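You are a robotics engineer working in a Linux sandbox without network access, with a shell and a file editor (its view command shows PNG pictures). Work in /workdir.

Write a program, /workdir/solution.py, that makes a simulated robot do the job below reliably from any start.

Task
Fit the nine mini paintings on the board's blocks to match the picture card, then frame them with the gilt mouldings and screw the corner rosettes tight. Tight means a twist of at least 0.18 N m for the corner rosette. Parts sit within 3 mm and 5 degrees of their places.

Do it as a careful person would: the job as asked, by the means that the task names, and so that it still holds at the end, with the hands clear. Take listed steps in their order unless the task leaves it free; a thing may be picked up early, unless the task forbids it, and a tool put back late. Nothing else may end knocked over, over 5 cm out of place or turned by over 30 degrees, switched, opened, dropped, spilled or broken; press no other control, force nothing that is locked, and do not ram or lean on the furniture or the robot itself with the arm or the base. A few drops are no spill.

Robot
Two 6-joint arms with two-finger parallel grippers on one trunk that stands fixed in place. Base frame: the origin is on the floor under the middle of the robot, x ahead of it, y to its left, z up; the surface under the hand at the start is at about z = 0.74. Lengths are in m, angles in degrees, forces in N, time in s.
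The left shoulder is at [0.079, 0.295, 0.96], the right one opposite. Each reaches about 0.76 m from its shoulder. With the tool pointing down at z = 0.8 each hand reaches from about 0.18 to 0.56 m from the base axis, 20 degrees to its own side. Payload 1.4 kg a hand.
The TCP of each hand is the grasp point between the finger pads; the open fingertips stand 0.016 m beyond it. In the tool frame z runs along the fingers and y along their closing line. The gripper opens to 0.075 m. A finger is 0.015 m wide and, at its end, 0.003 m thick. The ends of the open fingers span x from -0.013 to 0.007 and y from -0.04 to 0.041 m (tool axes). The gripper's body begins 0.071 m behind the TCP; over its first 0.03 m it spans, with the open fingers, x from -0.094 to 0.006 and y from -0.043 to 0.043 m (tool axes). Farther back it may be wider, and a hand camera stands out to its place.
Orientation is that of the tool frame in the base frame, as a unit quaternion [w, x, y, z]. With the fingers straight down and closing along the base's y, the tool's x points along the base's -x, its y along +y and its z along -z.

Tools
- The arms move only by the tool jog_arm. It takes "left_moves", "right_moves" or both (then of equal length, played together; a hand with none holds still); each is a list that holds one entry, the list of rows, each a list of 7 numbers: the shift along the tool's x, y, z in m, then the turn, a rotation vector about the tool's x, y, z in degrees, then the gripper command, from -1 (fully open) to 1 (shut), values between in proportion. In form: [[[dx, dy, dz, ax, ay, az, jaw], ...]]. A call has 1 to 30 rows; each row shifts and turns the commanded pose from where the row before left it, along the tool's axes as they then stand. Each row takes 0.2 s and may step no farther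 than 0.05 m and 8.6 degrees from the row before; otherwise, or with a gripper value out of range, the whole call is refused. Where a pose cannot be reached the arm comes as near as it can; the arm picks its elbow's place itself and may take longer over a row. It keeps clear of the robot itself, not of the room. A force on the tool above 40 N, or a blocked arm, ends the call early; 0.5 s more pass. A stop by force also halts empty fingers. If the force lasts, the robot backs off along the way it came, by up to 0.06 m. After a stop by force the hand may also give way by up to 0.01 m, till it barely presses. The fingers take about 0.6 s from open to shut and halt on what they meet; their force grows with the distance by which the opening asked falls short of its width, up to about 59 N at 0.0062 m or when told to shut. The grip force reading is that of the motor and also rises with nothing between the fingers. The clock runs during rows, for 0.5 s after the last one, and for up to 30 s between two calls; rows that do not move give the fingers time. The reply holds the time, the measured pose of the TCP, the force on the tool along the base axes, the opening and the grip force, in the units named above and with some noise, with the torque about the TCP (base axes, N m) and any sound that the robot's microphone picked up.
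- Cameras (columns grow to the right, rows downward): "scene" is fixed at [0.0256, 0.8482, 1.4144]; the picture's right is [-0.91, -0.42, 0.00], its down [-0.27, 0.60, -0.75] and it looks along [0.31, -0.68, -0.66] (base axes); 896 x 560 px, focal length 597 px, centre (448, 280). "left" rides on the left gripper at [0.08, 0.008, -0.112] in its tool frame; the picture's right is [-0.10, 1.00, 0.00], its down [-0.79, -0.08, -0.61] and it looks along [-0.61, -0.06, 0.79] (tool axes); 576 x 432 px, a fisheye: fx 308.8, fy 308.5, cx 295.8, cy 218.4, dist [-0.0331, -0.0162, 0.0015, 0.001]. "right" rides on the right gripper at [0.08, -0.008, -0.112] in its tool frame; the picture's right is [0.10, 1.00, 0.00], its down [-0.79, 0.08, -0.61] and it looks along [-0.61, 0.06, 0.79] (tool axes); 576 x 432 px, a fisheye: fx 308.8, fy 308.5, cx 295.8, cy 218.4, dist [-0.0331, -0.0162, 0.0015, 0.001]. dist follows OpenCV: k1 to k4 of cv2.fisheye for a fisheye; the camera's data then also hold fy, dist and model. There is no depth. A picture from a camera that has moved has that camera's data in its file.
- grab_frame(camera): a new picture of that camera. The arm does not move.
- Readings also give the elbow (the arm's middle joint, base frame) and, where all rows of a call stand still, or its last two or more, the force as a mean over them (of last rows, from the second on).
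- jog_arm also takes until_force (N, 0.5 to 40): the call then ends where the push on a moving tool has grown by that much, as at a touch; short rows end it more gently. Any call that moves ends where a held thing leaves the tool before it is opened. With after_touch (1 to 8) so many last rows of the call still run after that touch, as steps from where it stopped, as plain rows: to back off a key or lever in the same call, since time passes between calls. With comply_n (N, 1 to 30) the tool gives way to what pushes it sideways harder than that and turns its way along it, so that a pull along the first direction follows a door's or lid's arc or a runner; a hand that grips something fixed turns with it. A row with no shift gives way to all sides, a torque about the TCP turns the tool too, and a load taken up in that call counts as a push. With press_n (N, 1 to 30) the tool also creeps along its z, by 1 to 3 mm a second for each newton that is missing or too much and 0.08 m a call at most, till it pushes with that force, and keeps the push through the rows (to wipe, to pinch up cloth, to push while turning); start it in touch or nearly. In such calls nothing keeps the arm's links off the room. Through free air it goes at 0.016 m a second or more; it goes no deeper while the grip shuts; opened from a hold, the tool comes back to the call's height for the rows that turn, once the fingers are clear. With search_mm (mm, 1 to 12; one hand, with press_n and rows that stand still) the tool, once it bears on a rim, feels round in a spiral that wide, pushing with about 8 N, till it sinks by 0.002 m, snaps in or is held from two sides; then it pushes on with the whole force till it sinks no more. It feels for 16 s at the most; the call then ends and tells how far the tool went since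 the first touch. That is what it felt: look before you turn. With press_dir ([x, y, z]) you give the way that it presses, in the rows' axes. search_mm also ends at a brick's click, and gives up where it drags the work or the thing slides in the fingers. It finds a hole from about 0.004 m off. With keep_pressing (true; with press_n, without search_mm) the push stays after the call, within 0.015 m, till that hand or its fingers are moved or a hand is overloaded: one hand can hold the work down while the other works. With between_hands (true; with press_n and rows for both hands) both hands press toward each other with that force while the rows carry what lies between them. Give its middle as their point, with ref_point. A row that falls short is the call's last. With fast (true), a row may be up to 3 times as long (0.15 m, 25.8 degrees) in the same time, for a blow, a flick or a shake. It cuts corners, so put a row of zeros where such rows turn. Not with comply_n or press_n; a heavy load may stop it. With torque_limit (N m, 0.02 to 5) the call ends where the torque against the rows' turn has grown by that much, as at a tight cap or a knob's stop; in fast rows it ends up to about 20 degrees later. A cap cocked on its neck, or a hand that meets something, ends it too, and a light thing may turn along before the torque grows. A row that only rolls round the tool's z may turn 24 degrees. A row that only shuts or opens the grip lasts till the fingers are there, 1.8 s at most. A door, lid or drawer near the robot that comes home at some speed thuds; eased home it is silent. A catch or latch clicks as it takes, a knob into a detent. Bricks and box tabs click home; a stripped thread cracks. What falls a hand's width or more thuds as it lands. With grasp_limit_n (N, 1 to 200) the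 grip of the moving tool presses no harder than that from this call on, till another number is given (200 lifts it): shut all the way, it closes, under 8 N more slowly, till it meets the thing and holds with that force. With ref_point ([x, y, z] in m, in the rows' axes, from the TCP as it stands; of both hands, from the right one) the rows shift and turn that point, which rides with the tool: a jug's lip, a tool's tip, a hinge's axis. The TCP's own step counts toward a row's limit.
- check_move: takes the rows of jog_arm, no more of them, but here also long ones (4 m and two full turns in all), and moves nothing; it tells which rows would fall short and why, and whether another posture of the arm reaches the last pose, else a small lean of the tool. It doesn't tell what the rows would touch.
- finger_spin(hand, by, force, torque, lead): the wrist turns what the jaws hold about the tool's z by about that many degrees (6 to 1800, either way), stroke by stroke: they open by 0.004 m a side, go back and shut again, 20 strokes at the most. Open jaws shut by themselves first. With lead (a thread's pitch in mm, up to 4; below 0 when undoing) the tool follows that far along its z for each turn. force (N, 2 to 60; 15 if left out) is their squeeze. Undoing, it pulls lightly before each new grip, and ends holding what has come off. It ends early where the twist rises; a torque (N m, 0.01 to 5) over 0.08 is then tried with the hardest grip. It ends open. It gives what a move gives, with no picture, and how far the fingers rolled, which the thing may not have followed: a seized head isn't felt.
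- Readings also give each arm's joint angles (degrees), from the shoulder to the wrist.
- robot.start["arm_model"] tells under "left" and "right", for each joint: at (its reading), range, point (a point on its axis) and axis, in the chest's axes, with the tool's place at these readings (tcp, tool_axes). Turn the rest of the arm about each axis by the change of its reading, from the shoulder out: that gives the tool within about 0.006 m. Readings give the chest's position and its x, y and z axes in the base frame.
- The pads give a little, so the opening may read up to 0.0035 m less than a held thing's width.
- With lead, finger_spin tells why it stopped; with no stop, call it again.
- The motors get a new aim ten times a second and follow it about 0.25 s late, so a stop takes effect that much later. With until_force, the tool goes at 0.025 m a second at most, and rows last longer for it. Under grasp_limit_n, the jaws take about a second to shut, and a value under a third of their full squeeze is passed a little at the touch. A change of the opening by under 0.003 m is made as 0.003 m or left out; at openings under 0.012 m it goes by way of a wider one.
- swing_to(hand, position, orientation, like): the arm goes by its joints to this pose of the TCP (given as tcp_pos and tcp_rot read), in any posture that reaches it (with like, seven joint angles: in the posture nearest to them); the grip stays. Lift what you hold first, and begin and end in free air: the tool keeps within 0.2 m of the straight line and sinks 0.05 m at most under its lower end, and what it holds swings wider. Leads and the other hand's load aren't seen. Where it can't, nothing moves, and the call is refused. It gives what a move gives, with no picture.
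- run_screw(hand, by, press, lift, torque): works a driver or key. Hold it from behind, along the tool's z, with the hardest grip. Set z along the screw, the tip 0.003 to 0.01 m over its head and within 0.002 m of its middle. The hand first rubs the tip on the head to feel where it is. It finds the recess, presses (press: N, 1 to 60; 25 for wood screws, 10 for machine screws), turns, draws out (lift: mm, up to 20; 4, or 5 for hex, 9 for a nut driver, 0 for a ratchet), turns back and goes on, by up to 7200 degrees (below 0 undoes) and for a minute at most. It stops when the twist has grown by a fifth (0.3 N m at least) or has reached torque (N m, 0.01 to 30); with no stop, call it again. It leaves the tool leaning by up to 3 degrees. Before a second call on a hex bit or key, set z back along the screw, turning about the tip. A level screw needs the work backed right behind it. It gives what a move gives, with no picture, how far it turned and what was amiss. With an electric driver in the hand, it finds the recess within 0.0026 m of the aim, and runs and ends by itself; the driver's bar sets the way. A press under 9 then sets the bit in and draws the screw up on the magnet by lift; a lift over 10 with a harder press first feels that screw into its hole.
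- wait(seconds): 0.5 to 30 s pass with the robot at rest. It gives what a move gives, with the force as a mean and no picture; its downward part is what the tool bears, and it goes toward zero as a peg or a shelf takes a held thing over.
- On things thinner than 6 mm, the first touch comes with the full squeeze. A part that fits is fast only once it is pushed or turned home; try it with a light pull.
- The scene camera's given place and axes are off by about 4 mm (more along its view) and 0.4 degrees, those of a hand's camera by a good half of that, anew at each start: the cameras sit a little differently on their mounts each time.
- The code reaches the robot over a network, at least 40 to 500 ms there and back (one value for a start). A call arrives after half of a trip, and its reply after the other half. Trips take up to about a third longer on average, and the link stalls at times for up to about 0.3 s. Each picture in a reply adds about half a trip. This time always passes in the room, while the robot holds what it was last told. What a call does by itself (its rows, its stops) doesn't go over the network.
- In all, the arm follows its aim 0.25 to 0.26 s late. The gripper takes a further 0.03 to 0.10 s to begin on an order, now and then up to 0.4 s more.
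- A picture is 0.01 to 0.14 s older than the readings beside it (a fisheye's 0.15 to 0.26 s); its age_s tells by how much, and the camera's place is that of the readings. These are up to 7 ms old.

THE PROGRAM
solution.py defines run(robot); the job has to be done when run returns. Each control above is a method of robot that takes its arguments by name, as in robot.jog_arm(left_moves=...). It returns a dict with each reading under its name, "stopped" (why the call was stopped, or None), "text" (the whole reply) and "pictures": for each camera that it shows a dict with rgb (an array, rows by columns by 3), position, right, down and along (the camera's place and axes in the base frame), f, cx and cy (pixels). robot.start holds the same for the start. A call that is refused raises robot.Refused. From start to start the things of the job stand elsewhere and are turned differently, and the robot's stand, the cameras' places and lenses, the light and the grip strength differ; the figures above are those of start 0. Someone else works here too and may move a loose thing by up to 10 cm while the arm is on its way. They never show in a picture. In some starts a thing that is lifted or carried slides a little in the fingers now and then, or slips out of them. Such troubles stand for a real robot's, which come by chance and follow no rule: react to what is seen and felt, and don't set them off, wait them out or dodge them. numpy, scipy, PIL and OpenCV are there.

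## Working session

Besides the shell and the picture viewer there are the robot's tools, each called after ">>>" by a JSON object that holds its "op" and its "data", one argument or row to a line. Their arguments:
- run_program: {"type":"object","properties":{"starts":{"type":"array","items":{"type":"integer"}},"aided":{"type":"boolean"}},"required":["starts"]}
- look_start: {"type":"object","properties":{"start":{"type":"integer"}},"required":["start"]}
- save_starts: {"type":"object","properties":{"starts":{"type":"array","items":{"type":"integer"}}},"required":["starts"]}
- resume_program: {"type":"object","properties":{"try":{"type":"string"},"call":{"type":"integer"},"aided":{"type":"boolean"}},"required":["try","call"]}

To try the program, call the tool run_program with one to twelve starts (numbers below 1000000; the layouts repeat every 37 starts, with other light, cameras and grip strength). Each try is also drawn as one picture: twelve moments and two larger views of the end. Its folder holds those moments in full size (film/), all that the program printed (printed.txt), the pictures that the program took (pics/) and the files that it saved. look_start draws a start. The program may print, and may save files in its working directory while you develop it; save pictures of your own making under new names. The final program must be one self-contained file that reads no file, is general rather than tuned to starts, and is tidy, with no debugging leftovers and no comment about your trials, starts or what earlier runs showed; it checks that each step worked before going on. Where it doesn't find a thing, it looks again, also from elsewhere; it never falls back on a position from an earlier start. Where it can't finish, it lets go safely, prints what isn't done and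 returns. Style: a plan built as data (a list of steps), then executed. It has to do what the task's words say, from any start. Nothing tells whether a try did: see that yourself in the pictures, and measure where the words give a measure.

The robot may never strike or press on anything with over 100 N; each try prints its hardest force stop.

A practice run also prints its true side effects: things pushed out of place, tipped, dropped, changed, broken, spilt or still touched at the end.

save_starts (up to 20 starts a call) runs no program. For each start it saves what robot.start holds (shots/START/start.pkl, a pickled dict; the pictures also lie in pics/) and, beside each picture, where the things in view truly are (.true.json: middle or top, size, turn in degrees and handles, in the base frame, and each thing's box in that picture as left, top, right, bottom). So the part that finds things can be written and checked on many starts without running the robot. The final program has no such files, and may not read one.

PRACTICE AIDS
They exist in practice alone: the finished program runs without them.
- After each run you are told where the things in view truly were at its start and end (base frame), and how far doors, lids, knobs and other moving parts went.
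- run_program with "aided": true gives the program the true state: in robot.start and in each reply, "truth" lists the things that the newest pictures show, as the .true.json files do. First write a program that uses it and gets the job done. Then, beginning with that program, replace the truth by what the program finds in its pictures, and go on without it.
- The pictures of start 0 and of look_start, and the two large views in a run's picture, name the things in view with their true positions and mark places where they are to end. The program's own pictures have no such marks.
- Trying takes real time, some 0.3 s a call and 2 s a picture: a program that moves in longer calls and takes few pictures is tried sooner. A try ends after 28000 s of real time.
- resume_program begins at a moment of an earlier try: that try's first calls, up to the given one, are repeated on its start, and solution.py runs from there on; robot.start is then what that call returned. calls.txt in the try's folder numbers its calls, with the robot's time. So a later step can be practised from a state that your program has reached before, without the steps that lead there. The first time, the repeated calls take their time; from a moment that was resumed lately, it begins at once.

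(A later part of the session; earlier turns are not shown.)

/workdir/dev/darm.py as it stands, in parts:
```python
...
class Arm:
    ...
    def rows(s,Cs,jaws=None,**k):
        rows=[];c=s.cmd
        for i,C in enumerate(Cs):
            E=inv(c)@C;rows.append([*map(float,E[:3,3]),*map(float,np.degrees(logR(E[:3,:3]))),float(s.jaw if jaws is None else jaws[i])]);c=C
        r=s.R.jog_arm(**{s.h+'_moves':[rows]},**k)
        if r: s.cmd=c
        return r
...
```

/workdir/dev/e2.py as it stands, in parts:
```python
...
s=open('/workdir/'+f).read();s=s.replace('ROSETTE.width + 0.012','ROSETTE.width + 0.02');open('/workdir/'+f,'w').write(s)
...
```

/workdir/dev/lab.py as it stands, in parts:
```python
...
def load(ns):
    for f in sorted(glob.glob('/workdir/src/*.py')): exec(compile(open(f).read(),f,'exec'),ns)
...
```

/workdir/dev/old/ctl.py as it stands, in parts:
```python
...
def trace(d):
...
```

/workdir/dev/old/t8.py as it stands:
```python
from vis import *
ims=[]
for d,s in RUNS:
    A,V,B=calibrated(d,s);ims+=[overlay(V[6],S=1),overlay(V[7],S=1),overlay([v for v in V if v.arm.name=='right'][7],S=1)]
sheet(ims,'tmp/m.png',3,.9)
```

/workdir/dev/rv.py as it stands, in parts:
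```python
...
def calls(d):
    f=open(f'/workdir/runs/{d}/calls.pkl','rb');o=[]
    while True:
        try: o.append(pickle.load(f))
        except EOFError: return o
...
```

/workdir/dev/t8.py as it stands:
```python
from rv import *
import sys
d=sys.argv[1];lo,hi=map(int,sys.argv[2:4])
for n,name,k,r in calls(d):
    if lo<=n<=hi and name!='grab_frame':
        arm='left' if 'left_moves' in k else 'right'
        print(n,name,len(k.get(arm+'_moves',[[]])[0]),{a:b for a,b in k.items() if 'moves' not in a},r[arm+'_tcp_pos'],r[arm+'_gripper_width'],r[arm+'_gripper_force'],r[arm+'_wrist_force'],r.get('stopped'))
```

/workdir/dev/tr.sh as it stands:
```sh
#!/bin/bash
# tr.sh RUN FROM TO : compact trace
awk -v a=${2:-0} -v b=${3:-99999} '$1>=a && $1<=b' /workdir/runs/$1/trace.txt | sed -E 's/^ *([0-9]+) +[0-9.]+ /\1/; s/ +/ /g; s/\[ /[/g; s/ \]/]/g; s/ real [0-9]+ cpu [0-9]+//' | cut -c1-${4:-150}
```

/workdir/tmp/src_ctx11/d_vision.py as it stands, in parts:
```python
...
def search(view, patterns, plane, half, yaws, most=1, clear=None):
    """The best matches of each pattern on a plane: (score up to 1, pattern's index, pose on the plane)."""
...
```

View /workdir/runs/045_start25/film.png

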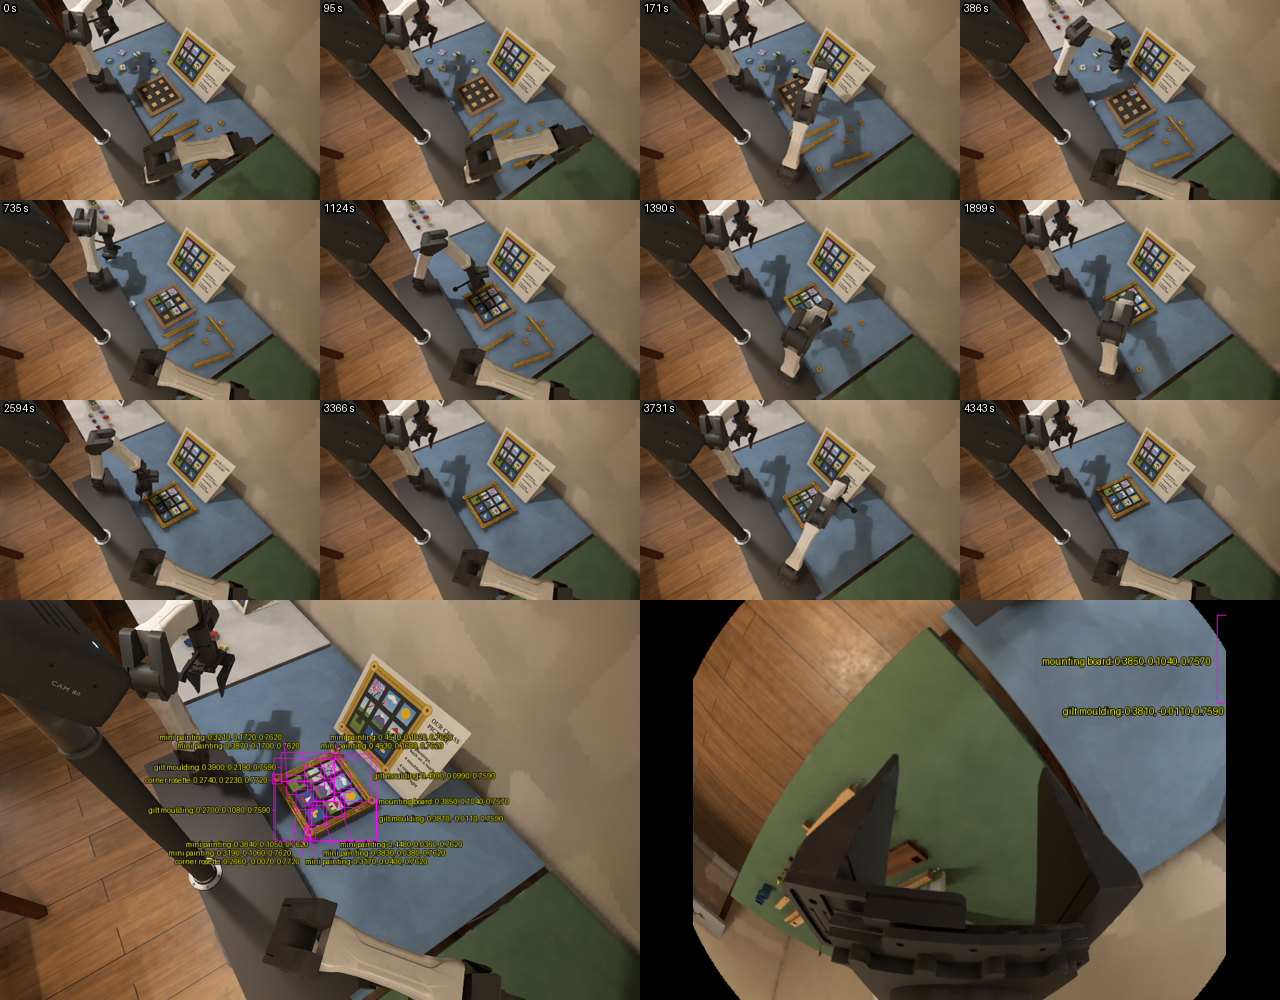

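```bash
cd /workdir && python - <<'E'
import json,glob
out=[]
for n in range(37):
    f=glob.glob(f'shots/{n}/pics/*scene.true.json')[0]
    t=json.load(open(f))
    things=t if isinstance(t,list) else t.get('things',t)
    b=[x for x in things if 'board' in str(x.get('name',x))]
    out.append((n,b[0].get('turn',b[0].get('turned')) if b else None))
print(out); print(json.dumps(b)[:600])
E
grep -n "SETBACK\|=====" runs/045_start25/trace.txt | sed -E 's/ +/ /g; s/ real.*//' | cut -c1-110 | grep -B1 SETBACK | head -60
```

```text
[(0, None), (1, None), (2, None), (3, None), (4, None), (5, None), (6, None), (7, None), (8, None), (9, None), (10, None), (11, None), (12, None), (13, None), (14, None), (15, None), (16, None), (17, None), (18, None), (19, None), (20, None), (21, None), (22, None), (23, None), (24, None), (25, None), (26, None), (27, None), (28, None), (29, None), (30, None), (31, None), (32, None), (33, None), (34, None), (35, None), (36, None)]
[{"name": "mounting board", "centre": [0.435, 0.028, 0.757], "size": [0.254, 0.254, 0.034], "yaw": -93.0, "tilt": 0, "foot_top_z": [0.74, 0.773], "box": [420, 205, 561, 319]}]
52: 151 334.4 ===== fit painting 2
56: 156 353.7 SETBACK Setback('the painting is not where it was')
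--
183: 419 764.1 ===== fit painting 2
186: 424 784.8 SETBACK Setback('the painting is not where it was')
--
190: 435 811.1 ===== fit painting 2
193: 440 831.6 SETBACK Setback('the painting is not where it was')
--
197: 451 858.0 ===== fit painting 2
200: 453 869.0 SETBACK Setback('left hand out of reach, approached as far as the arm can')
--
232: 536 1008.6 ===== lay moulding 1
253: 578 1069.4 SETBACK Setback('the moulding does not go between its studs')
--
321: 720 1283.7 ===== lay moulding 1
324: 722 1288.3 SETBACK Setback('the moulding is not where it was')
--
810:1786 3440.8 ===== check rosette 2
823:1798 3461.7 SETBACK Setback('the rosette does not sit in its place')
--
827:1812 3493.1 ===== clear the board
830:1814 3498.7 SETBACK Setback('the rosette is not where it was')
--
890:1895 3669.0 ===== check rosette 4
903:1909 3700.8 SETBACK Setback('the rosette does not sit in its place')
--
966:1985 3859.6 ===== check rosette 4
979:1999 3886.9 SETBACK Setback('the rosette does not sit in its place')
--
1044:2080 4056.1 ===== check rosette 4
1057:2094 4084.3 SETBACK Setback('the rosette does not sit in its place')
```

```bash
cd /workdir && python - <<'E'
import json,glob
out=[]
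for n in range(37):
    t=json.load(open(glob.glob(f'shots/{n}/pics/*scene.true.json')[0]))
    things=t if isinstance(t,list) else t.get('things',t)
    out.append((n,[x['yaw'] for x in things if x['name']=='mounting board'][0]))
print(out)
E
dev/tr.sh 045_start25 151 156 170; dev/tr.sh 045_start25 419 470 170;  dev/tr.sh 045_start25 536 580 170; dev/tr.sh 045_start25 1786 1912 150
```

```text
[(0, -90.0), (1, -89.0), (2, -92.0), (3, -95.0), (4, -88.0), (5, -173.0), (6, -17.0), (7, -95.0), (8, -5.0), (9, -91.0), (10, 79.0), (11, -90.0), (12, -92.0), (13, -90.0), (14, -99.0), (15, 4.0), (16, -94.0), (17, -82.0), (18, -101.0), (19, -95.0), (20, 82.0), (21, -82.0), (22, -90.0), (23, -23.0), (24, -87.0), (25, 89.0), (26, -87.0), (27, -96.0), (28, -93.0), (29, -92.0), (30, -90.0), (31, -88.0), (32, -92.0), (33, 179.0), (34, -90.0), (35, -93.0), (36, -93.0)]
151 sits True [-0.4 -0.5 1.7 0.1 -0.4 -0.] n124 s0.99 B [396.6 22.9 740.7 0.2]
151 ===== fit painting 2
151 push painting (0.189 0.159 0.741 h-75 t0) (0.196 0.187 0.741 h-55 t0) 0.02
156 sight painting FAIL [-0.8 -5.8 0.7 0.1 0.4 -0.2] n37 s0.33
156 sight painting OK [-2.1 0.2 0.1 -0.3 0.3 -0.5] n131 s0.87
156 SETBACK Setback('the painting is not where it was')
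156 ===== recover
419 sits True [0.3 -0.3 2. -0.3 -0.5 0.] n125 s1.00 B [396. 22.6 739.8 0.2]
419 ===== fit painting 2
419 push painting (0.189 0.158 0.742 h-76 t0) (0.196 0.186 0.742 h-56 t0) 0.02
424 sight painting FAIL [-2.2 -6.1 0.1 0.1 0.3 -0.1] n40 s0.35
424 SETBACK Setback('the painting is not where it was')
424 ===== recover
430 ===== find lost parts
430 find painting
435 ===== fit painting 2
435 push painting (0.189 0.158 0.741 h-76 t0) (0.196 0.186 0.741 h-56 t0) 0.02
440 sight painting FAIL [-1.8 -5.7 -0.4 0. -0. -0.2] n31 s0.29
440 SETBACK Setback('the painting is not where it was')
440 ===== recover
446 ===== find lost parts
446 find painting
451 ===== fit painting 2
451 push painting (0.189 0.158 0.741 h-76 t0) (0.196 0.185 0.741 h-56 t0) 0.02
452 ! jog_arm [('stopped', None), ('left hand out of reach, approached as far as the arm can', "row 15 (row 15: the arm would meet the robot's body; short by 0.02 m and 0
453 SETBACK Setback('left hand out of reach, approached as far as the arm can')
453 ===== recover
459 ===== fit painting 2
459 push painting (0.189 0.158 0.741 h-76 t0) (0.196 0.185 0.741 h-56 t0) 0.02
463 sight painting OK [-2.3 -0.2 2.2 0.1 -0.6 -0.2] n68 s0.82
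469 sight painting OK [0.1 -0.1 -0.7 -0.1 -0. 0.2] n66 s0.79
536 sits True [-0.9 -0.3 1.5 -0.7 -0.1 -0.1] n123 s0.98 B [397.7 22.6 739.9 0.5]
536 ===== lay moulding 1
536 take left moulding 11 from (0.315 -0.147 0.749 h-6 t20) to (0.512 0.078 0.760 h-90 t20) final e0.2
538 sight moulding OK [2.9 -0.4 -2.5 0.1 -0.7 0.2] n165 s0.89
543 sight moulding OK [6.2 0.1 0.4 -0. -0.5 0.] n163 s0.88
547 lower [-0.3 0.1 1. 0. 0.3 -0.1] True
548 grasp gap 0.0231
550 see_load -
552 see_work [-1.2 2.3 44.4 0.1 0.3 0.1] B [397.4 22.3 0.6] n978 s0.85 F [-0.1 -0.2 0.6] L -
557 see_work [0.6 13. 29. 0. -0.3 0.2] B [398.9 23.6 0.4] n936 s0.87 F [1.4 0.3 -0.6] L -
559 see_work [0.1 16.5 31.1 0.1 -0.2 0.3] B [398.2 23.4 0.3] n957 s0.86 F [0.3 0.2 -0.1] L -
562 see_work [-1.2 16.7 5.2 0.2 -0.1 0.3] B [397.5 23. -0.] n812 s0.88 F [-1.4 0.2 0.3] L -
562 steer
564 see_work [0.8 10.4 1.6 2.1 -1. -0.] B [396.6 22.4 -0.1] n750 s0.83 F [2.8 -0.7 -1.] L -
566 see_work [6.4 5.1 1.6 2.6 -1.2 -0.7] B [396.4 23.6 0.3] n751 s0.85 F [1. -0.9 -1.] L -
568 see_work [6.1 -0.2 4.7 1.4 -0.7 0.2] B [396.6 22.6 -0.1] n760 s0.85 F [0. 0.2 -1.] L -
568 steer
570 see_work [9.8 3.8 -0.6 0.3 -0.4 -0.4] B [397.6 24.3 0.3] n730 s0.82 F [-2.7 0.1 1.6] L -
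572 see_work [9.7 4.1 -0.4 0.6 -0.5 -0.3] B [398. 23.8 0.4] n733 s0.82 F [1.9 -0.6 1.2] L -
574 see_work [9.4 3.7 0.1 1.1 -0.8 -0.1] B [397.8 24. 0.3] n739 s0.84 F [2. -0.3 0.5] L -
576 see_work [7.6 -0.1 -0.3 0.8 -0.6 0.1] B [397.5 23.5 0.3] n737 s0.84 F [0.5 1. -1.1] L -
578 see_work [8. 0.7 -0.5 0.6 -0.5 -0.1] B [397.6 24.5 0.3] n723 s0.83 F [-2.2 0.4 0.4] L -
578 SETBACK Setback('the moulding does not go between its studs')
578 ===== recover
1786 look_at left (0.518 0.127 0.832 h-45 t5) eye [-53. 57. 187.] n948 s0.85
1786 sits True [-0.3 0.6 -8.8 -0. -0. 0.] n32 s1.00 B [397.3 24.4 738.7 -1.2]
1786 ===== check rosette 2
1788 look_at left (0.280 0.132 0.883 h-120 t5) eye [49. 63. 239.] n1012 s0.85
1788 sits False [-1.1 0.7 -4.3 -0. -0. -0.] n32 s1.00 B [394.4 25.2 738.4 -1.2]
1790 look_at left (0.276 0.138 0.881 h-120 t5) eye [45. 67. 237.] n1030 s0.86
1790 sits False [-1.1 0.6 -4.8 -0. -0. -0.] n32 s1.00 B [396. 26.2 738.6 -1.]
1792 look_at left (0.277 0.137 0.881 h-120 t5) eye [46. 67. 237.] n1014 s0.85
1792 sits False [-1.1 0.6 -4.6 -0. -0. -0.] n32 s1.00 B [395.8 26.2 738.4 -1.]
1794 look_at left (0.275 0.134 0.829 h-120 t5) eye [44. 63. 186.] n943 s0.87
1794 sits False [-1.4 0.7 -4.6 -0. -0. -0.] n32 s1.00 B [394.5 25.4 738. -1.2]
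1796 look_at left (0.274 0.132 0.830 h-120 t5) eye [43. 62. 187.] n948 s0.87
1796 sits False [-1.3 0.8 -4.4 -0. -0. -0.] n32 s1.00 B [394.3 25.3 738. -1.2]
1798 look_at left (0.277 0.134 0.882 h-120 t5) eye [44. 65. 238.] n1018 s0.85
1798 sits False [-1.1 0.6 -4.7 -0. -0. -0.] n32 s1.00 B [395.3 26.5 738.2 -1.]
1798 SETBACK Setback('the rosette does not sit in its place')
1798 ===== recover
1804 ===== find lost parts
1804 find rosette
1812 ===== clear the board
1812 take left rosette 12 from (0.282 0.152 0.765 h30 t10) to (0.323 0.225 0.743 h-38 t10) final e1.6
1814 sight rosette FAIL [-1.5 -7.2 -1. -1.4 0.8 0.] n31 s0.48
1814 SETBACK Setback('the rosette is not where it was')
1814 ===== recover
1820 ===== find lost parts
1820 find rosette
1826 ===== clear the board
1828 look_at left (0.285 0.153 0.829 h-120 t20) eye [73. 102. 163.] n878 s0.89
1828 sits True [-1. 0.6 -5.1 -0. -0. -0.] n32 s1.00 B [394.9 25.7 738.1 -1.]
1828 ===== tighten rosette 2
1830 sits True [-0.7 0.6 -7. -0. -0. -0.] n27 s0.84 B [393.9 26. 737.9 -1.1]
1832 lower [-0.2 0.7 -0. 0.1 0. 0.1] True
1834 ! jog_arm [('stopped', 'stopped in row 2 (left hand): the torque grew by the amount asked; the commanded pose is now the measured one')]
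1844 stroke True z30.9 turned 15 T 0.42 F [-0.4 0.3 -1.7] gap 0.0299
1848 sits True [-0.7 0.7 -7. -0. -0. -0.] n31 s0.97 B [393.4 25.6 737.9 -1.6]
1849 lower [0.1 1.6 -0.4 0.6 0.2 0.8] True
1853 stroke True z30.6 turned 2 T 0.42 F [-1.1 0.9 -1.5] gap 0.0307
1856 ===== check moulding 1
1858 look_at left (0.483 0.034 0.880 h-14 t20) eye [-45. -141. 224.] n436 s0.88
1858 gaps [-0.6 0.4] n66 s1.00
1858 ===== check moulding 2
1860 look_at left (0.400 0.171 0.879 h-89 t20) eye [3. 146. 223.] n937 s0.84
1860 gaps [-1.2 -0.7] n67 s1.00
1860 ===== check moulding 3
1863 look_at right (0.390 -0.125 0.876 h89 t19) eye [-9. 147. 219.] n937 s0.85
1863 gaps [-0.9 -1.] n67 s0.99
1863 ===== check moulding 4
1865 look_at right (0.249 0.025 0.877 h0 t20) eye [-15. 142. 220.] n954 s0.87
1865 gaps [-0.8 -0.1] n66 s0.99
1865 ===== check painting 1
1868 look_at left (0.468 0.079 0.833 h-59 t5) eye [-66. -31. 200.] n1071 s0.89
1868 sits True [-0.4 -0.6 2.8 2. -0.6 0.5] n125 s0.83 B [396.1 25.5 738.6 -1.7]
1868 ===== check painting 2
1871 look_at left (0.466 0.012 0.832 h-75 t5) eye [-74. -14. 197.] n903 s0.91
1871 sits True [-1.5 -0.4 3.6 0.6 -0.2 0.2] n112 s0.90 B [396.7 24.3 738.7 -1.7]
1871 ===== check painting 3
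1875 look_at right (0.466 -0.034 0.833 h60 t5) eye [69. -24. 196.] n994 s0.84
1875 sits True [-1.4 -0.4 2.6 0.5 0.1 0.7] n111 s0.89 B [394.2 23.9 738.7 -1.7]
1875 ===== check painting 4
1878 look_at left (0.408 0.084 0.832 h-15 t5) eye [-20. -75. 196.] n981 s0.93
1878 sits True [-0.4 -0.9 2.9 -0.2 -0.4 0.9] n119 s0.95 B [395. 25.1 738.5 -1.7]
1878 ===== check painting 5
1880 look_at left (0.407 0.027 0.832 h15 t5) eye [16. -77. 195.] n910 s0.89
1880 sits True [-0.8 -0.9 3.2 -0.3 -0.2 -0.3] n111 s0.89 B [395.4 25.2 738.6 -1.7]
1880 ===== check painting 6
1883 look_at left (0.405 -0.039 0.832 h15 t5) eye [16. -76. 195.] n966 s0.93
1883 sits True [-0.7 -0.2 3.1 -0. 0.1 0.4] n120 s0.96 B [395.3 24.6 738.5 -1.7]
1883 ===== check painting 7
1885 look_at left (0.339 0.097 0.831 h30 t5) eye [29. -70. 197.] n1125 s0.95
1885 sits True [0. -0.4 2.1 0.4 1.7 0.6] n141 s0.94 B [394.9 25.5 738.7 -1.6]
1885 ===== check painting 8
1887 look_at left (0.340 0.034 0.831 h30 t5) eye [29. -67. 196.] n1097 s0.93
1887 sits True [-0.7 0.1 1.6 0.5 1.1 0.8] n147 s0.98 B [394.2 25.3 738.2 -1.6]
1887 ===== check painting 9
1889 look_at left (0.315 -0.036 0.831 h1 t20) eye [-6. -126. 170.] n976 s0.93
1889 sits True [-0.7 0.4 2.2 0.5 -0.1 -0.3] n125 s1.00 B [394.6 25. 738.9 -1.6]
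1889 ===== check rosette 1
1892 look_at left (0.521 0.127 0.828 h-45 t5) eye [-53. 56. 186.] n858 s0.79
1892 sits True [-0.5 0.2 -8.6 -0. -0. 0.] n32 s1.00 B [397.6 25.8 738.8 -1.6]
1892 ===== check rosette 3
1895 look_at left (0.289 -0.092 0.884 h-30 t5) eye [-61. 47. 239.] n1026 s0.86
1895 sits True [-0.1 0.1 -6.5 0. 0. 0.] n32 s1.00 B [394.5 23.9 738.8 -1.6]
1895 ===== check rosette 4
1898 look_at right (0.486 -0.116 0.878 h45 t20) eye [-93. -111. 205.] n1053 s0.91
1898 sits False [-0.9 0.9 -4.2 -0. -0. -0.] n32 s1.00 B [394.7 24.3 738.8 -1.6]
1900 look_at right (0.499 -0.122 0.878 h75 t20) eye [-26. -139. 204.] n921 s0.88
1900 sits False [-0.7 0.3 -3.2 -0. -0. -0.] n32 s1.00 B [396.5 22.2 739.9 -1.8]
1902 look_at right (0.501 -0.125 0.878 h75 t20) eye [-24. -141. 204.] n909 s0.87
1902 sits False [-0.7 0.3 -3.2 -0. -0. -0.] n32 s1.00 B [396.4 21.9 739.9 -1.8]
1905 look_at right (0.506 -0.086 0.835 h105 t5) eye [31. -71. 187.] n694 s0.84
1905 sits False [0.3 0.5 -3. -0. 0. -0.] n32 s1.00 B [395.6 23.6 739.4 -1.6]
1907 look_at right (0.485 -0.115 0.876 h45 t19) eye [-93. -109. 204.] n1055 s0.91
1907 sits False [-0.9 0.9 -4.2 -0. -0. -0.] n32 s1.00 B [396. 23.8 739.2 -1.7]
1909 look_at right (0.500 -0.086 0.832 h135 t5) eye [60. -45. 186.] n686 s0.83
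1909 sits False [0.6 1.2 -3.6 -0. 0. -0.] n32 s1.00 B [396.1 24.9 739.2 -1.8]
1909 SETBACK Setback('the rosette does not sit in its place')
1909 ===== recover
```

```bash
cd /workdir && python - <<'E'
import re,glob,numpy as np
for f in sorted(glob.glob('runs/04[015]_*/trace.txt')+glob.glob('runs/035_*/trace.txt')):
    step=None;rows=[];chk=[]
    for l in open(f):
        if '=====' in l:
            step=l.split('=====')[1].split(' real')[0].strip()
            if step.startswith('tighten'): rows.append([step[-1],[],''])
        m=re.search(r'sits (True|False) \[([^\]]*)\]',l)
        if m and step.startswith('tighten'): rows[-1][1].append(float(m.group(2).split()[2]))
        if m and step.startswith('check rosette'): chk.append(m.group(2).split()[2]+('' if m.group(1)=='True' else '!'))
        m=re.search(r'stroke (True|False)',l)
        if m and step.startswith('tighten'): rows[-1][2]+='T' if m.group(1)=='True' else '.'
    print(f[5:-10],' | '.join('%s %.1f>%.1f %s'%(a,h[0],h[-1],s if 'T' in s.rstrip('T') or len(s)>15 or len(s)<12 else len(s)) for a,h,s in rows if h),' chk',' '.join(chk[:6]))
E
```

```text
035_start0 1 -0.3>-2.7 ..... | 2 -1.7>-7.1 14 | 3 -1.8>-6.8 ...........T.T.T.T  chk 
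035_start1037   chk 
035_start1074   chk 
035_start1111   chk 
035_start1148   chk 
035_start3 1 -2.0>-6.8 15 | 2 -3.0>-7.8 14 | 3 -1.7>-6.3 13 | 4 -1.4>-7.2 14  chk -7.8 -4.1! -3.9! -4.6! -4.9! -4.3!
035_start4 1 -1.8>-6.6 15 | 2 -3.1>-8.5 13 | 3 -2.3>-7.9 14 | 4 -0.8>-6.1 13  chk -7.8 -5.7 -7.5 -6.3
035_start5 1 -1.6>-7.0 13 | 2 -2.8>-7.6 13 | 3 -3.4>-8.6 13 | 4 -1.7>-3.6 .... | 4 -3.7>-7.4 ........TT  chk -7.5 -7.8 -9.1 -8.6
035_start7 1 -2.8>-7.7 13 | 2 -3.0>-8.5 13 | 3 -3.2>-8.4 14 | 4 -2.2>-7.2 14  chk -7.4 -8.5 -8.6 -7.8
035_start8 1 -1.1>-6.2 14 | 2 -2.9>-7.9 13 | 3 -0.3>-5.7 13 | 4 -0.7>-5.9 15  chk -9.7 -4.1! -3.5! -2.9! -4.5! -8.7
040_start2008   chk 
041_start13 1 -2.3>-7.4 13 | 2 -1.5>-6.5 13 | 3 -2.2>-7.1 13 | 4 -1.1>-6.6 14  chk -7.2 -5.1 -5.4 -7.
041_start14 1 -1.7>-6.9 13 | 2 -2.2>-7.5 13 | 3 -1.0>-6.1 13 | 4 -0.5>-7.2 13  chk -7.1 -7.5 -7. -8.3
041_start15 1 -1.6>-7.0 14 | 2 -3.1>-6.9 13 | 3 -1.3>-5.5 13 | 4 -2.0>-7.5 13  chk -7.3 -5.9 -5.4 -7.
041_start16 1 -0.4>-5.5 13 | 2 -1.3>-7.1 13 | 3 -2.5>-7.6 13 | 4 -2.0>-7.8 13  chk -6.9 -7.1 -7.3 -8.2
041_start17   chk 
041_start18 1 -1.8>-7.0 13 | 2 -3.9>-9.1 13 | 3 -1.9>-7.0 13 | 4 -2.0>-7.2 14  chk -8.7 -5.2 -9.6 -5.2
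041_start19 1 -1.4>-6.6 13 | 2 -1.8>-7.2 14 | 3 -3.0>-7.5 13 | 4 -1.3>-6.3 14  chk -8. -4.5! -4.4! -6.9 -5.5 -6.3
041_start2008 1 -1.6>-6.5 13 | 2 -2.4>-7.3 13 | 3 -0.9>-6.2 13 | 4 -2.4>-7.7 14  chk -7.7 -8.3 -8.7 -7.1
045_start21 1 -1.1>-6.3 14 | 2 -2.3>-7.7 13 | 3 -2.6>-7.4 13 | 4 -2.6>-8.0 13  chk -7.7 -7.8 -7.1 -7.5
045_start24 1 -2.0>-7.2 13 | 2 -1.1>-6.1 14 | 3 -0.6>-5.0 14 | 4 -2.5>-7.8 14  chk -7.1 -7.3 -9.1 -7.7
045_start25 1 -0.1>-5.4 13 | 2 -1.6>-7.1 13 | 3 -0.7>-6.5 13 | 4 -0.4>-5.5 15 | 2 -7.0>-7.0 TT | 4 -3.2>-2.6 TT | 4 -3.2>-3.4 TT | 4 -4.3>-4.6 TT  chk -8.8 -4.3! -4.8! -4.6! -4.6! -4.4!
045_start26 1 -1.1>-6.4 13 | 2 -1.1>-6.6 13 | 3 -3.2>-8.2 13 | 4 -1.0>-6.4 ..............TT  chk -7.3 -6.3 -7.9 -7.1
045_start28 1 -1.8>-7.1 14 | 2 -3.8>-9.1 13 | 3 -2.9>-8.1 14 | 4 -1.5>-6.3 14  chk -7.7 -8.2 -7.1 -6.1
045_start29 1 -2.6>-7.3 14 | 2 -2.4>-7.8 13 | 3 -1.7>-6.0 13 | 4 -1.2>-6.4 13  chk -7.5 -8.6 -7.4 -7.2
045_start30 1 -0.3>-4.1 .................. | 2 -3.0>-7.9 14 | 3 -2.5>-7.6 13 | 4 -2.2>-7.3 15 | 1 -3.8>-5.7 ...TT  chk -8. -4.8! -5.1 -6.8 -7.
045_start31 1 -1.5>-6.5 14 | 2 -1.3>-6.7 13 | 3 -1.6>-6.1 13 | 4 -3.1>-8.2 13  chk -7.8 -5.8 -8.2 -7.8
```

```bash
cd /workdir && grep -n "=====" runs/045_start30/trace.txt | grep -n "tighten" | sed -E 's/ +/ /g'; a=$(grep "===== tighten rosette 1" runs/045_start30/trace.txt | head -1 | awk '{print $1}'); dev/tr.sh 045_start30 $a $((a+150)) 140 | grep -v lower
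```

```text
36:467:1063 1794.9 ===== tighten rosette 1 real 1710 cpu 118
44:576:1470 2596.7 ===== tighten rosette 2 real 2521 cpu 180
49:632:1605 2882.8 ===== tighten rosette 3 real 2860 cpu 187
54:685:1749 3176.4 ===== tighten rosette 4 real 3386 cpu 193
59:744:1912 3504.5 ===== tighten rosette 1 real 3987 cpu 201
1063 look_at left (0.256 0.023 0.876 h-0 t20) eye [8. 144. 218.] n948 s0.86
1063 gaps [-0.6 -0.1] n66 s0.99
1063 ===== tighten rosette 1
1065 sits True [-0.4 0.5 -0.3 -0. -0. -0.] n32 s1.00 B [401.8 22.4 740.1 -0.3]
1069 stroke False z29.9 turned 179 T 0.05 F [0.3 0. -0.9] gap 0.0308
1073 sits True [-0.5 0.4 -0.7 -0. -0. -0.] n32 s1.00 B [400.9 22. 740.4 -0.4]
1076 stroke False z31.1 turned 179 T 0.04 F [2.5 -0.9 -0.8] gap 0.0308
1080 sits True [-0.7 0.4 -1.2 -0. -0. -0.] n32 s1.00 B [400.2 21.7 740.5 -0.3]
1083 stroke False z31.9 turned 179 T 0.04 F [1.8 -0.8 0.1] gap 0.0308
1087 sits True [-0.9 0.5 -1.5 -0. -0. -0.] n32 s1.00 B [399.5 20.9 740.4 -0.3]
1091 stroke False z30.5 turned 179 T 0.0 F [4.3 0.3 0.6] gap 0.0308
1095 sits True [-0.6 0.3 -2. -0. -0. -0.] n32 s1.00 B [399.5 21.4 740.3 -0.3]
1100 stroke False z31.7 turned 179 T 0.08 F [0.9 1.1 0.1] gap 0.0308
1104 sits True [-0.7 0.3 -2.7 -0. -0. -0.] n32 s1.00 B [399.4 21.4 740.5 -0.3]
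1115 stroke False z29.3 turned -0 T 0.0 F [0.2 0.9 0.4] gap 0.0308
1119 sits True [-0.7 0.3 -2.6 0. -0. -0.] n32 s1.00 B [400. 22.6 740.6 0.]
1130 stroke False z29.9 turned 179 T 0.05 F [1.5 -1.3 0.3] gap 0.0308
1134 sits True [-0.9 0.4 -3. -0. -0. -0.] n32 s1.00 B [398.8 21.5 740.5 -0.]
1145 stroke False z28.4 turned 0 T -0.02 F [1.1 -0.3 -0.3] gap 0.0308
1149 sits True [-1.2 0.4 -3. -0. -0. -0.] n32 s1.00 B [399.2 22.3 740.5 0.2]
1160 stroke False z26.5 turned -0 T -0.01 F [0.7 -1.1 -0.2] gap 0.0308
1164 sits True [-0.6 0.3 -3.3 -0. -0. -0.] n32 s1.00 B [398.1 22.2 740.2 0.5]
1175 stroke False z27.5 turned -0 T 0.0 F [0.8 -0.4 -0.6] gap 0.0308
1179 sits True [-0.9 0.3 -3.4 -0. -0. -0.] n32 s1.00 B [397.2 22.3 740.4 0.6]
1188 stroke False z30.8 turned 179 T 0.02 F [4.1 -0.1 0.6] gap 0.0308
1192 sits True [-0.7 0.3 -3.5 -0. -0. -0.] n30 s0.94 B [396.8 21. 740.4 0.6]
1200 stroke False z29.1 turned -0 T 0.01 F [0.9 0.2 -0.5] gap 0.0308
1204 sits True [-0.9 0.3 -3.5 -0. -0. -0.] n31 s0.97 B [397.3 21.8 740.3 0.7]
```

```bash
cd /workdir && cat src/b_arm.py; cd dev; python t8.py 045_start30 1149 1162 | cut -c1-220
```

```text
# ----------------------------------------------------------------------------------------- arms
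# A hand's frame lies between the ends of the fingers: z runs up the fingers, y along their
# closing line and x away from the hand's camera.

SHOULDER_OUT, UPPER_ARM, FOREARM_OUT, FOREARM, WRIST = 0.02, 0.264, -0.06, 0.245, 0.074
KINK = np.arctan2(-FOREARM_OUT, FOREARM)
WRIST_TO_TCP = shift(0.044, 0, 0.1664)
TCP_TO_HAND = shift(0.0025, 0, 0.016) @ turn(Y, np.pi)
JOINT_LOW = np.array([-100, -85, 20, -84, -84, -114]) * DEG
JOINT_HIGH = np.array([100, 114, 168, 84, 84, 114]) * DEG
BACKLASH = np.array([0.145, 0.058, 0.056, 0.02, 0.07, 0.048]) * DEG
FRICTION_LAG = np.array([0.08, 0.64, 0.32, 0.12, 0.2, 0.17]) * DEG + BACKLASH
STEADY_ELBOW, ELBOW_STEP = 35 * DEG, 7 * DEG  # a straighter elbow sways, and a faster one falls behind
FULLY_OPEN = 0.075
FLEX = 0.15 * MM  # how far the fingertips give for each newton, unseen by the motors
# How far off a calibration may be: six joints, the base's place and lean, the camera's mount.
CALIBRATION_SPREAD = np.array([3 * DEG] * 6 + [0.03, 0.03, 6 * MM] + [0.5 * DEG] * 2 + [1.5 * MM] * 3 + [0.3 * DEG] * 3)
USUAL_POSTURE = np.array([0, 35, 85, 60, 0, 0]) * DEG  # here the fingertips lie within millimetres of where they are read


def camera_pose(picture):
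    return rigid(np.array([picture[axis] for axis in ("right", "down", "along")]).T, picture["position"])


class Arm:
    """One arm: its calibrated kinematics, and moves that make up for the friction of its joints."""

    def __init__(self, robot, name):
        self.robot, self.name = robot, name
        self.side = 1 if name == "left" else -1
        self.base = shift(0.06, 0.3 * self.side, 0.96)
        self.calibration, self.frame = np.zeros(len(CALIBRATION_SPREAD)), np.eye(4)
        self.joints, self.sag = np.zeros(6), np.zeros(6)
        self.read(robot.start)
        self.aim = self.motors
        self.given_mount = inv(self.tcp_at(self.motors) @ TCP_TO_HAND) @ camera_pose(robot.start["pictures"][name])
        self.opening = FULLY_OPEN
        self.fingertips = self.held = self.load = None

    def tcp_at(self, joints):
        """Where the motors put the TCP at these joint angles."""
        q = np.moveaxis(joints, -1, 0)
        return (self.base @ turn(Z, q[0]) @ shift(SHOULDER_OUT) @ turn(Y, q[1]) @ shift(z=UPPER_ARM)
                @ turn(Y, q[2]) @ shift(FOREARM_OUT, 0, FOREARM) @ turn(Y, q[3]) @ shift(z=WRIST)
                @ turn(X, q[4]) @ turn(Z, q[5]) @ WRIST_TO_TCP)

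    def base_error(self):
        return self.frame @ self.base @ motion(np.append(self.calibration[6:11], 0)) @ inv(self.base)

    def hand_at(self, joints):
        """Where the hand truly is at these joint readings."""
        return self.base_error() @ self.tcp_at(joints + self.calibration[:6]) @ TCP_TO_HAND

    def mount(self):
        return shift(*self.calibration[11:14]) @ self.given_mount @ motion(np.r_[0, 0, 0, self.calibration[14:]])

    def solve(self, hand, limit=JOINT_LOW[2] - KINK):
        """Joint readings for hand poses, and how much reach is to spare (below 0: it falls short)."""
        wrist = inv(self.base_error() @ self.base) @ hand @ inv(WRIST_TO_TCP @ TCP_TO_HAND)
        x, y, z = np.moveaxis(place_of(wrist), -1, 0)
        swing = np.arctan2(y, x)
        axes = turn(Z, -swing) @ wrist
        pitch = np.arctan2(axes[..., 0, 2], axes[..., 2, 2]) % (2 * np.pi)
        sway = -np.arcsin(np.clip(axes[..., 1, 2], -1, 1))
        roll = np.arctan2(axes[..., 1, 0], axes[..., 1, 1])
        out = np.hypot(x, y) - SHOULDER_OUT - WRIST * np.sin(pitch)
        up = z - WRIST * np.cos(pitch)
        lower = np.hypot(FOREARM_OUT, FOREARM)
        longest = UPPER_ARM ** 2 + lower ** 2 + 2 * UPPER_ARM * lower * np.cos(limit)
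        spare = np.sqrt(np.maximum(longest - up ** 2, 0)) - out
        out = out + np.minimum(spare, 0)
        bend = np.arccos(np.clip((out ** 2 + up ** 2 - UPPER_ARM ** 2 - lower ** 2) / (2 * UPPER_ARM * lower), -1, 1))
        shoulder = np.arctan2(out, up) - np.arctan2(lower * np.sin(bend), UPPER_ARM + lower * np.cos(bend))
        joints = np.stack([swing, shoulder, bend + KINK, pitch - shoulder - bend - KINK, sway, roll], -1)
        return joints - self.calibration[:6], spare

    def reaches(self, hand, margin=0.0):
        """Whether the hand can take these poses, with some length and angle to spare."""
        joints, spare = self.solve(hand)
        room = np.minimum(joints - JOINT_LOW, JOINT_HIGH - joints)[..., [0, 1, 3, 4, 5]].min(-1)
        return (spare >= margin) & (room >= margin * 5) & (joints[..., 2] <= JOINT_HIGH[2])

    def meets_body(self, hands, points):
        """Whether these points of the hand come too near the robot's platform or the arm's own column."""
        nominal = self.tcp_at(self.solve(hands)[0]) @ TCP_TO_HAND
        x, y, z = np.moveaxis(np.concatenate([apply(nominal, points), apply(hands, points) + (0.01, 0, 0.01)], -2), -1, 0)
        return ((x < 0.176) & (abs(y) < 0.46) & (z < 0.875) | (np.hypot(x - 0.06, abs(y) - 0.3) < 0.085)).any(-1)

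    def read(self, reply):
        """Takes in a reply; the TCP's reading refines the coarser joint readings."""
        self.posture = list(reply[self.name + "_joint angles"])
        angles, sign = np.array(self.posture) * DEG, -self.side
        joints = np.array([sign * angles[0], angles[1], angles[3], angles[4],
                           sign * (angles[5] - QUARTER), sign * angles[6]])
        w, *xyz = reply[self.name + "_tcp_rot"]
        tcp = rigid(Rotation.from_quat([*xyz, w]).as_matrix(), reply[self.name + "_tcp_pos"])
        errors = step_of(inv(tcp) @ self.tcp_at(joints + np.vstack([np.zeros(6), np.eye(6) * 1e-5])))
        errors /= [0.1 * MM] * 3 + [0.06 * DEG] * 3
        slopes = np.vstack([(errors[1:] - errors[0]).T / 1e-5, np.eye(6) / (0.04 * DEG)])
        self.set_motors(joints - np.linalg.lstsq(slopes, np.append(errors[0], np.zeros(6)), rcond=None)[0])
        self.gap = reply[self.name + "_gripper_width"]
        self.force = np.array(reply[self.name + "_wrist_force"])
        self.torque = np.array(reply[self.name + "_ft_torque"])

    def read_camera(self, picture):
        """Takes in the camera's place that comes with a picture: it is newer than the last reply."""
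        hand = self.base_error() @ camera_pose(picture) @ inv(self.given_mount)
        self.set_motors(self.solve(hand, limit=0)[0] + self.calibration[:6])

    def set_motors(self, angles):
        """The joints trail their motors by the play in their gears."""
        self.motors, self.joints = angles, np.clip(self.joints, angles - BACKLASH, angles + BACKLASH)

    @property
    def hand(self):
        return self.hand_at(self.joints)

    def pause(self, seconds):
        self.read(self.robot.wait(seconds=seconds))

    def send(self, aims, **options):
        """Plays joint aims as rows of jog_arm. Returns why it stopped early, or None."""
        jaw = float(np.clip(1 - 2 * self.opening / FULLY_OPEN, -1, 1))
        for first in range(0, len(aims), 30):
            chunk = np.vstack([self.aim, aims[first:first + 30]])
            tcps = self.tcp_at(chunk)
            steps = step_of(inv(tcps[:-1]) @ tcps[1:]) / ([1] * 3 + [DEG] * 3)
            fast = norm(steps[:, :3], axis=1).max() > 0.049 or norm(steps[:, 3:], axis=1).max() > 8.5
            reply = self.robot.jog_arm(**{self.name + "_moves": [[[*row, jaw] for row in steps.tolist()]]},
                                       **options, **({"fast": True} if fast else {}))
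            self.read(reply)
            stopped = reply["stopped"] or next((key for key in reply if "out of reach" in key), None)
            self.aim = chunk[-1]
            if stopped:
                self.pause(0.5)
                self.aim = self.motors
                return stopped
        return None

    def follow(self, path, rest=1, free=True, **options):
        """Follows joint angles; each aim leads its joint by the lag that friction and weight cause.
        In free air, the lag that remains corrects the guess of what the weight does."""
        path = np.vstack([self.joints, path])
        way = np.clip((self.aim - self.joints - self.sag) / FRICTION_LAG, -1, 1)
        aims = []
        for before, joints in zip(path, path[1:]):
            way = np.clip(way + (joints - before) / (0.05 * DEG), -1, 1)
            aims.append(np.clip(joints + self.sag + way * FRICTION_LAG, JOINT_LOW - 3 * DEG, JOINT_HIGH + 3 * DEG))
            if free:
                self.joints = np.clip(self.joints, joints - 0.5 * DEG, joints + 0.5 * DEG)
        stopped = self.send(np.array(aims + aims[-1:] * rest), **options)
        if stopped:
            raise Setback(stopped)
        if free and self.joints[2] > STEADY_ELBOW:
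            lag = self.aim - self.joints
            moved = (self.joints - path[0]) * way > 0.05 * DEG
            sag = np.where(moved, (self.sag + lag - way * FRICTION_LAG) / 2, self.sag)
            self.sag = np.clip(np.clip(sag, lag - 1.3 * FRICTION_LAG, lag + 1.3 * FRICTION_LAG), -2 * DEG, 2 * DEG)

    def route(self, waypoints, stride=0.045, start=None):
        """Joint angles along straight lines through hand poses; the roll keeps within its range, the elbow within its speed."""
        path = [self.joints if start is None else self.solve(start)[0]]
        for goal in waypoints:
            joints = np.array([path[-1], self.solve(goal)[0]])
            ends = self.hand_at(joints)
            angles = Rotation.from_matrix(ends[:, :3, :3]).as_euler("ZYX")
            angles[:, 0] = joints[:, 0] - joints[:, 5] + wrap(angles[:, 0] - joints[:, 0] + joints[:, 5])
            count = 1 + int(max(norm(np.diff(place_of(ends), axis=0)) / stride, norm(np.diff(angles, axis=0)) / (15 * DEG)))
            yaw, pitch, roll = np.linspace(*angles, count + 1)[1:].T
            poses = upright(*np.linspace(*place_of(ends), count + 1)[1:].T, yaw) @ turn(Y, pitch) @ turn(X, roll)
            path.extend(np.clip(self.solve(poses)[0], JOINT_LOW - DEG, JOINT_HIGH + DEG))
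        path = np.array(path)
        rows = np.r_[0, np.cumsum(1 + abs(np.diff(path[:, 2])) // ELBOW_STEP)]
        return np.stack([np.interp(np.arange(1, rows[-1] + 1), rows, angles) for angles in path.T], 1)

    def go(self, *waypoints, stride=0.045, **options):
        self.follow(self.route(waypoints, stride), **options)

    def settle(self, goal, within, tries=3):
        """Corrects small errors until the fingertips are at the goal, within a distance or one for each axis."""
        for _ in range(tries):
            error = step_of(inv(goal) @ self.hand)
            if norm(error[:3] / within) < 1 and norm(error[3:]) < np.max(within) * 20:
                break
            self.go(goal)

    def haul(self, goal, within):
        """Drags something heavy over the table, hardly pressing down and never lifting. Each step adds to the aim what
        the joints lack, so that the hand keeps its lean against the drag. It ends early where the grip slips."""
        gap, highest = self.gap, self.hand[2, 3] + 1 * MM
        for _ in range(40):
            (x, y, _), yaw = place_of(self.hand) - place_of(goal), yaw_of(self.hand @ inv(goal))
            to_go = max(np.hypot(x, y), abs(yaw) / 6)
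            if to_go < within or self.gap < gap - 4 * MM:
                break
            x, y, yaw = np.multiply((x, y, yaw), max(1 - 9 * MM / to_go, 0))
            height = min(self.hand[2, 3] + (self.force[Z] - 1) * 0.7 * MM, highest)
            near = upright(goal[0, 3] + x, goal[1, 3] + y, height, yaw) @ shift(*-place_of(goal)) @ goal
            self.send(self.aim + np.outer((0.33, 0.67, 1, 1, 1), self.solve(near)[0] - self.joints))
        self.go(self.hand, free=False)

    def grip(self, opening, **options):
        self.opening = opening
        self.send(np.array([self.aim] * 2), **options)

    def reset_aim(self):
        """Sets the aim outright: a stop or a tool of the robot moves it by an unknown amount."""
        aim = self.joints + self.sag
        tcp = self.tcp_at(aim)
        *xyz, w = Rotation.from_matrix(tcp[:3, :3]).as_quat().tolist()
        with suppress(self.robot.Refused):
            self.read(self.robot.swing_to(hand=self.name, position=place_of(tcp).tolist(), orientation=[w, *xyz], like=self.posture))
            self.aim = aim
1150 jog_arm 2 {} [0.5103, 0.1395, 0.795] 0.0517 0.1 [0.1, -0.8, -0.8] None
1151 jog_arm 2 {} [0.5098, 0.1399, 0.7963] 0.0517 0.1 [1.5, -0.3, 0.1] None
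1152 jog_arm 2 {} [0.5084, 0.1394, 0.7952] 0.0517 0.0 [0.4, -0.8, 0.1] None
1153 jog_arm 4 {} [0.5064, 0.141, 0.7836] 0.0517 0.1 [-1.0, 0.9, 0.8] None
1154 jog_arm 2 {} [0.5073, 0.1405, 0.784] 0.0517 0.1 [1.5, -0.6, -0.6] None
1155 jog_arm 2 {} [0.507, 0.1408, 0.7824] 0.0517 0.1 [0.9, -0.1, 0.3] None
1156 jog_arm 2 {} [0.5074, 0.1408, 0.7822] 0.0517 0.1 [-0.4, -0.5, 0.7] None
1157 jog_arm 2 {} [0.5065, 0.1411, 0.7824] 0.0517 0.2 [-1.8, 0.4, -0.5] None
1158 jog_arm 2 {} [0.5083, 0.1408, 0.7819] 0.0517 0.0 [1.4, -0.6, 1.3] None
1159 jog_arm 2 {} [0.508, 0.141, 0.782] 0.0517 0.3 [0.5, 0.4, 0.4] None
1160 jog_arm 2 {} [0.5115, 0.1412, 0.7824] 0.0308 54.8 [0.7, -1.1, -0.2] None
1161 jog_arm 2 {} [0.5113, 0.1411, 0.7823] 0.0308 55.0 [1.9, -0.8, 1.1] None
1162 jog_arm 2 {} [0.5103, 0.1416, 0.7823] 0.0517 0.0 [2.3, -0.1, 0.2] None
```

```bash
cd /workdir/dev && cat t8.py; python - <<'E'
import pickle
f=open('/workdir/runs/045_start30/calls.pkl','rb')
while True:
    n,name,k,r=pickle.load(f)
    if 1063<=n<=1069 or 1104<=n<=1120 or 1150<=n<=1160:
        mv=k.get('left_moves',[[[0]*7]])[0]
        import numpy as np
        s=np.sum(np.array(mv)[:,:3],0)*1000
        print(n,name,len(mv),np.round(s,1),r.get('left_joint angles'),r.get('left_tcp_pos'),r.get('left_wrist_force'))
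    if n>1161: break
E
```

```text
from rv import *
import sys
d=sys.argv[1];lo,hi=map(int,sys.argv[2:4])
for n,name,k,r in calls(d):
    if lo<=n<=hi and name!='grab_frame':
        arm='left' if 'left_moves' in k else 'right'
        print(n,name,len(k.get(arm+'_moves',[[]])[0]),{a:b for a,b in k.items() if 'moves' not in a},r[arm+'_tcp_pos'],r[arm+'_gripper_width'],r[arm+'_gripper_force'],r[arm+'_wrist_force'],r.get('stopped'))
1063 grab_frame 1 [0 0 0] None None None
1064 jog_arm 16 [-202.6  -76.6  155.1] [18.6, 56.5, 0.0, 58.0, 70.2, 101.7, 110.1] [0.5152, 0.1394, 0.8128] [-0.6, 1.0, -0.1]
1065 grab_frame 1 [0 0 0] None None None
1066 jog_arm 2 [ 3.5  0.1 16. ] [18.5, 57.4, 0.0, 59.3, 67.9, 101.5, 109.5] [0.5156, 0.1393, 0.8003] [-1.3, -0.4, 0.5]
1067 jog_arm 5 [ 3.3 -0.9 13.4] [18.5, 58.8, 0.0, 60.1, 65.9, 101.3, 109.5] [0.5158, 0.1384, 0.7856] [-0.6, -0.9, -0.2]
1068 jog_arm 2 [0. 0. 0.] [18.4, 59.0, 0.0, 60.0, 65.6, 101.1, 109.4] [0.5173, 0.1387, 0.784] [-1.2, 0.2, 1.1]
1069 jog_arm 25 [  5.2  -3.5 -13.6] [21.9, 59.2, 0.0, 59.6, 59.0, 82.6, -67.0] [0.5152, 0.1378, 0.7854] [0.3, 0.0, -0.9]
1104 grab_frame 1 [0 0 0] None None None
1105 jog_arm 2 [-2.9  1.  10.2] [18.7, 57.1, 0.0, 60.8, 67.5, 101.3, 109.7] [0.5101, 0.1388, 0.7964] [-1.0, 1.2, 0.5]
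1106 jog_arm 2 [0.2 0.3 0.2] [18.7, 57.1, 0.0, 60.8, 67.5, 101.3, 109.7] [0.5101, 0.1389, 0.7964] [-0.1, 0.5, 0.3]
1107 jog_arm 2 [ 1.5  0.7 -0.1] [18.8, 57.3, 0.0, 60.5, 67.7, 101.3, 109.8] [0.51, 0.138, 0.7959] [-1.1, 0.1, 0.8]
1108 jog_arm 5 [ 3.5  2.6 15.3] [18.9, 58.4, 0.0, 61.4, 66.4, 101.3, 109.7] [0.507, 0.1387, 0.7828] [0.2, 1.6, 0.5]
1109 jog_arm 2 [ -0.7  -7.3 -14.9] [19.0, 58.4, 0.0, 61.4, 65.9, 101.5, 109.8] [0.509, 0.1375, 0.7832] [0.6, 0.1, -0.5]
1110 jog_arm 2 [ 0.5 -1.6 -0.1] [18.9, 58.2, 0.0, 61.4, 65.0, 101.4, 109.8] [0.5133, 0.1366, 0.7841] [1.6, -0.4, -0.2]
1111 jog_arm 2 [-0.7  2.  -0.1] [19.0, 58.1, 0.0, 61.6, 65.4, 101.5, 109.8] [0.5113, 0.1369, 0.7845] [1.0, -0.6, -0.4]
1112 jog_arm 2 [0.7 3.3 8.2] [18.9, 58.2, 0.0, 61.9, 65.2, 101.4, 109.6] [0.5104, 0.1377, 0.7827] [0.3, -0.3, 0.8]
1113 jog_arm 2 [-0.   2.3  3.5] [19.0, 58.3, 0.0, 61.4, 66.0, 101.5, 109.7] [0.5089, 0.1378, 0.7836] [-1.2, 0.4, 0.4]
1114 jog_arm 2 [ 0.3 -3.4 -3.9] [19.0, 58.3, 0.0, 61.4, 65.7, 101.5, 109.7] [0.5102, 0.1369, 0.7837] [-0.8, 0.6, -0.9]
1115 jog_arm 2 [0. 0. 0.] [19.0, 58.4, 0.0, 61.1, 65.2, 101.8, 109.7] [0.5136, 0.1368, 0.7845] [0.2, 0.9, 0.4]
1116 jog_arm 2 [-0.4  1.4  1.8] [19.0, 58.4, 0.0, 61.1, 65.3, 101.7, 109.8] [0.5135, 0.1369, 0.7844] [-0.2, 0.1, -0.6]
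1117 jog_arm 2 [ 0. -0.  0.] [19.0, 58.3, 0.0, 61.4, 65.1, 101.8, 109.8] [0.5127, 0.1371, 0.7834] [0.3, -0.3, 0.1]
1118 jog_arm 4 [ -1.9  -2.5 -21.7] [19.0, 57.9, 0.0, 60.0, 67.7, 101.4, 109.8] [0.5106, 0.1368, 0.7934] [0.0, -0.1, -0.8]
1119 grab_frame 1 [0 0 0] None None None
1120 jog_arm 2 [-5.5  0.3  1.7] [18.7, 57.2, 0.0, 60.4, 67.6, 101.4, 109.9] [0.5115, 0.1389, 0.797] [0.4, -0.3, -1.1]
1150 jog_arm 2 [-4.  -4.1 -8.4] [18.8, 56.8, 0.0, 61.7, 66.7, 101.5, 110.1] [0.5103, 0.1395, 0.795] [0.1, -0.8, -0.8]
1151 jog_arm 2 [-0.5  1.8 -0.5] [18.7, 56.5, 0.0, 61.9, 66.7, 101.5, 110.0] [0.5098, 0.1399, 0.7963] [1.5, -0.3, 0.1]
1152 jog_arm 2 [ 1.2  4.9 11.8] [18.7, 56.6, 0.0, 62.1, 66.7, 101.2, 110.0] [0.5084, 0.1394, 0.7952] [0.4, -0.8, 0.1]
1153 jog_arm 4 [ 1.4 -1.1 12.1] [18.7, 57.8, 0.0, 62.5, 65.9, 101.5, 110.0] [0.5064, 0.141, 0.7836] [-1.0, 0.9, 0.8]
1154 jog_arm 2 [ -1.2  -3.6 -11.4] [18.7, 57.5, 0.0, 62.9, 65.3, 101.4, 110.0] [0.5073, 0.1405, 0.784] [1.5, -0.6, -0.6]
1155 jog_arm 2 [0.9 0.6 5.4] [18.7, 57.5, 0.0, 63.3, 65.0, 101.5, 110.0] [0.507, 0.1408, 0.7824] [0.9, -0.1, 0.3]
1156 jog_arm 2 [0.5 1.9 5.4] [18.7, 57.6, 0.0, 63.3, 64.8, 101.4, 110.0] [0.5074, 0.1408, 0.7822] [-0.4, -0.5, 0.7]
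1157 jog_arm 2 [-0.4  1.6  0.8] [18.7, 57.7, 0.0, 62.9, 65.4, 101.5, 110.0] [0.5065, 0.1411, 0.7824] [-1.8, 0.4, -0.5]
1158 jog_arm 2 [ 0.1 -3.8 -5.9] [18.7, 57.6, 0.0, 63.3, 64.6, 101.5, 110.0] [0.5083, 0.1408, 0.7819] [1.4, -0.6, 1.3]
1159 jog_arm 2 [-0.9  1.  -2.3] [18.6, 57.6, 0.0, 63.3, 64.7, 101.5, 110.0] [0.508, 0.141, 0.782] [0.5, 0.4, 0.4]
1160 jog_arm 2 [ 0.  0. -0.] [18.6, 57.6, 0.0, 63.1, 64.1, 101.8, 110.1] [0.5115, 0.1412, 0.7824] [0.7, -1.1, -0.2]
```

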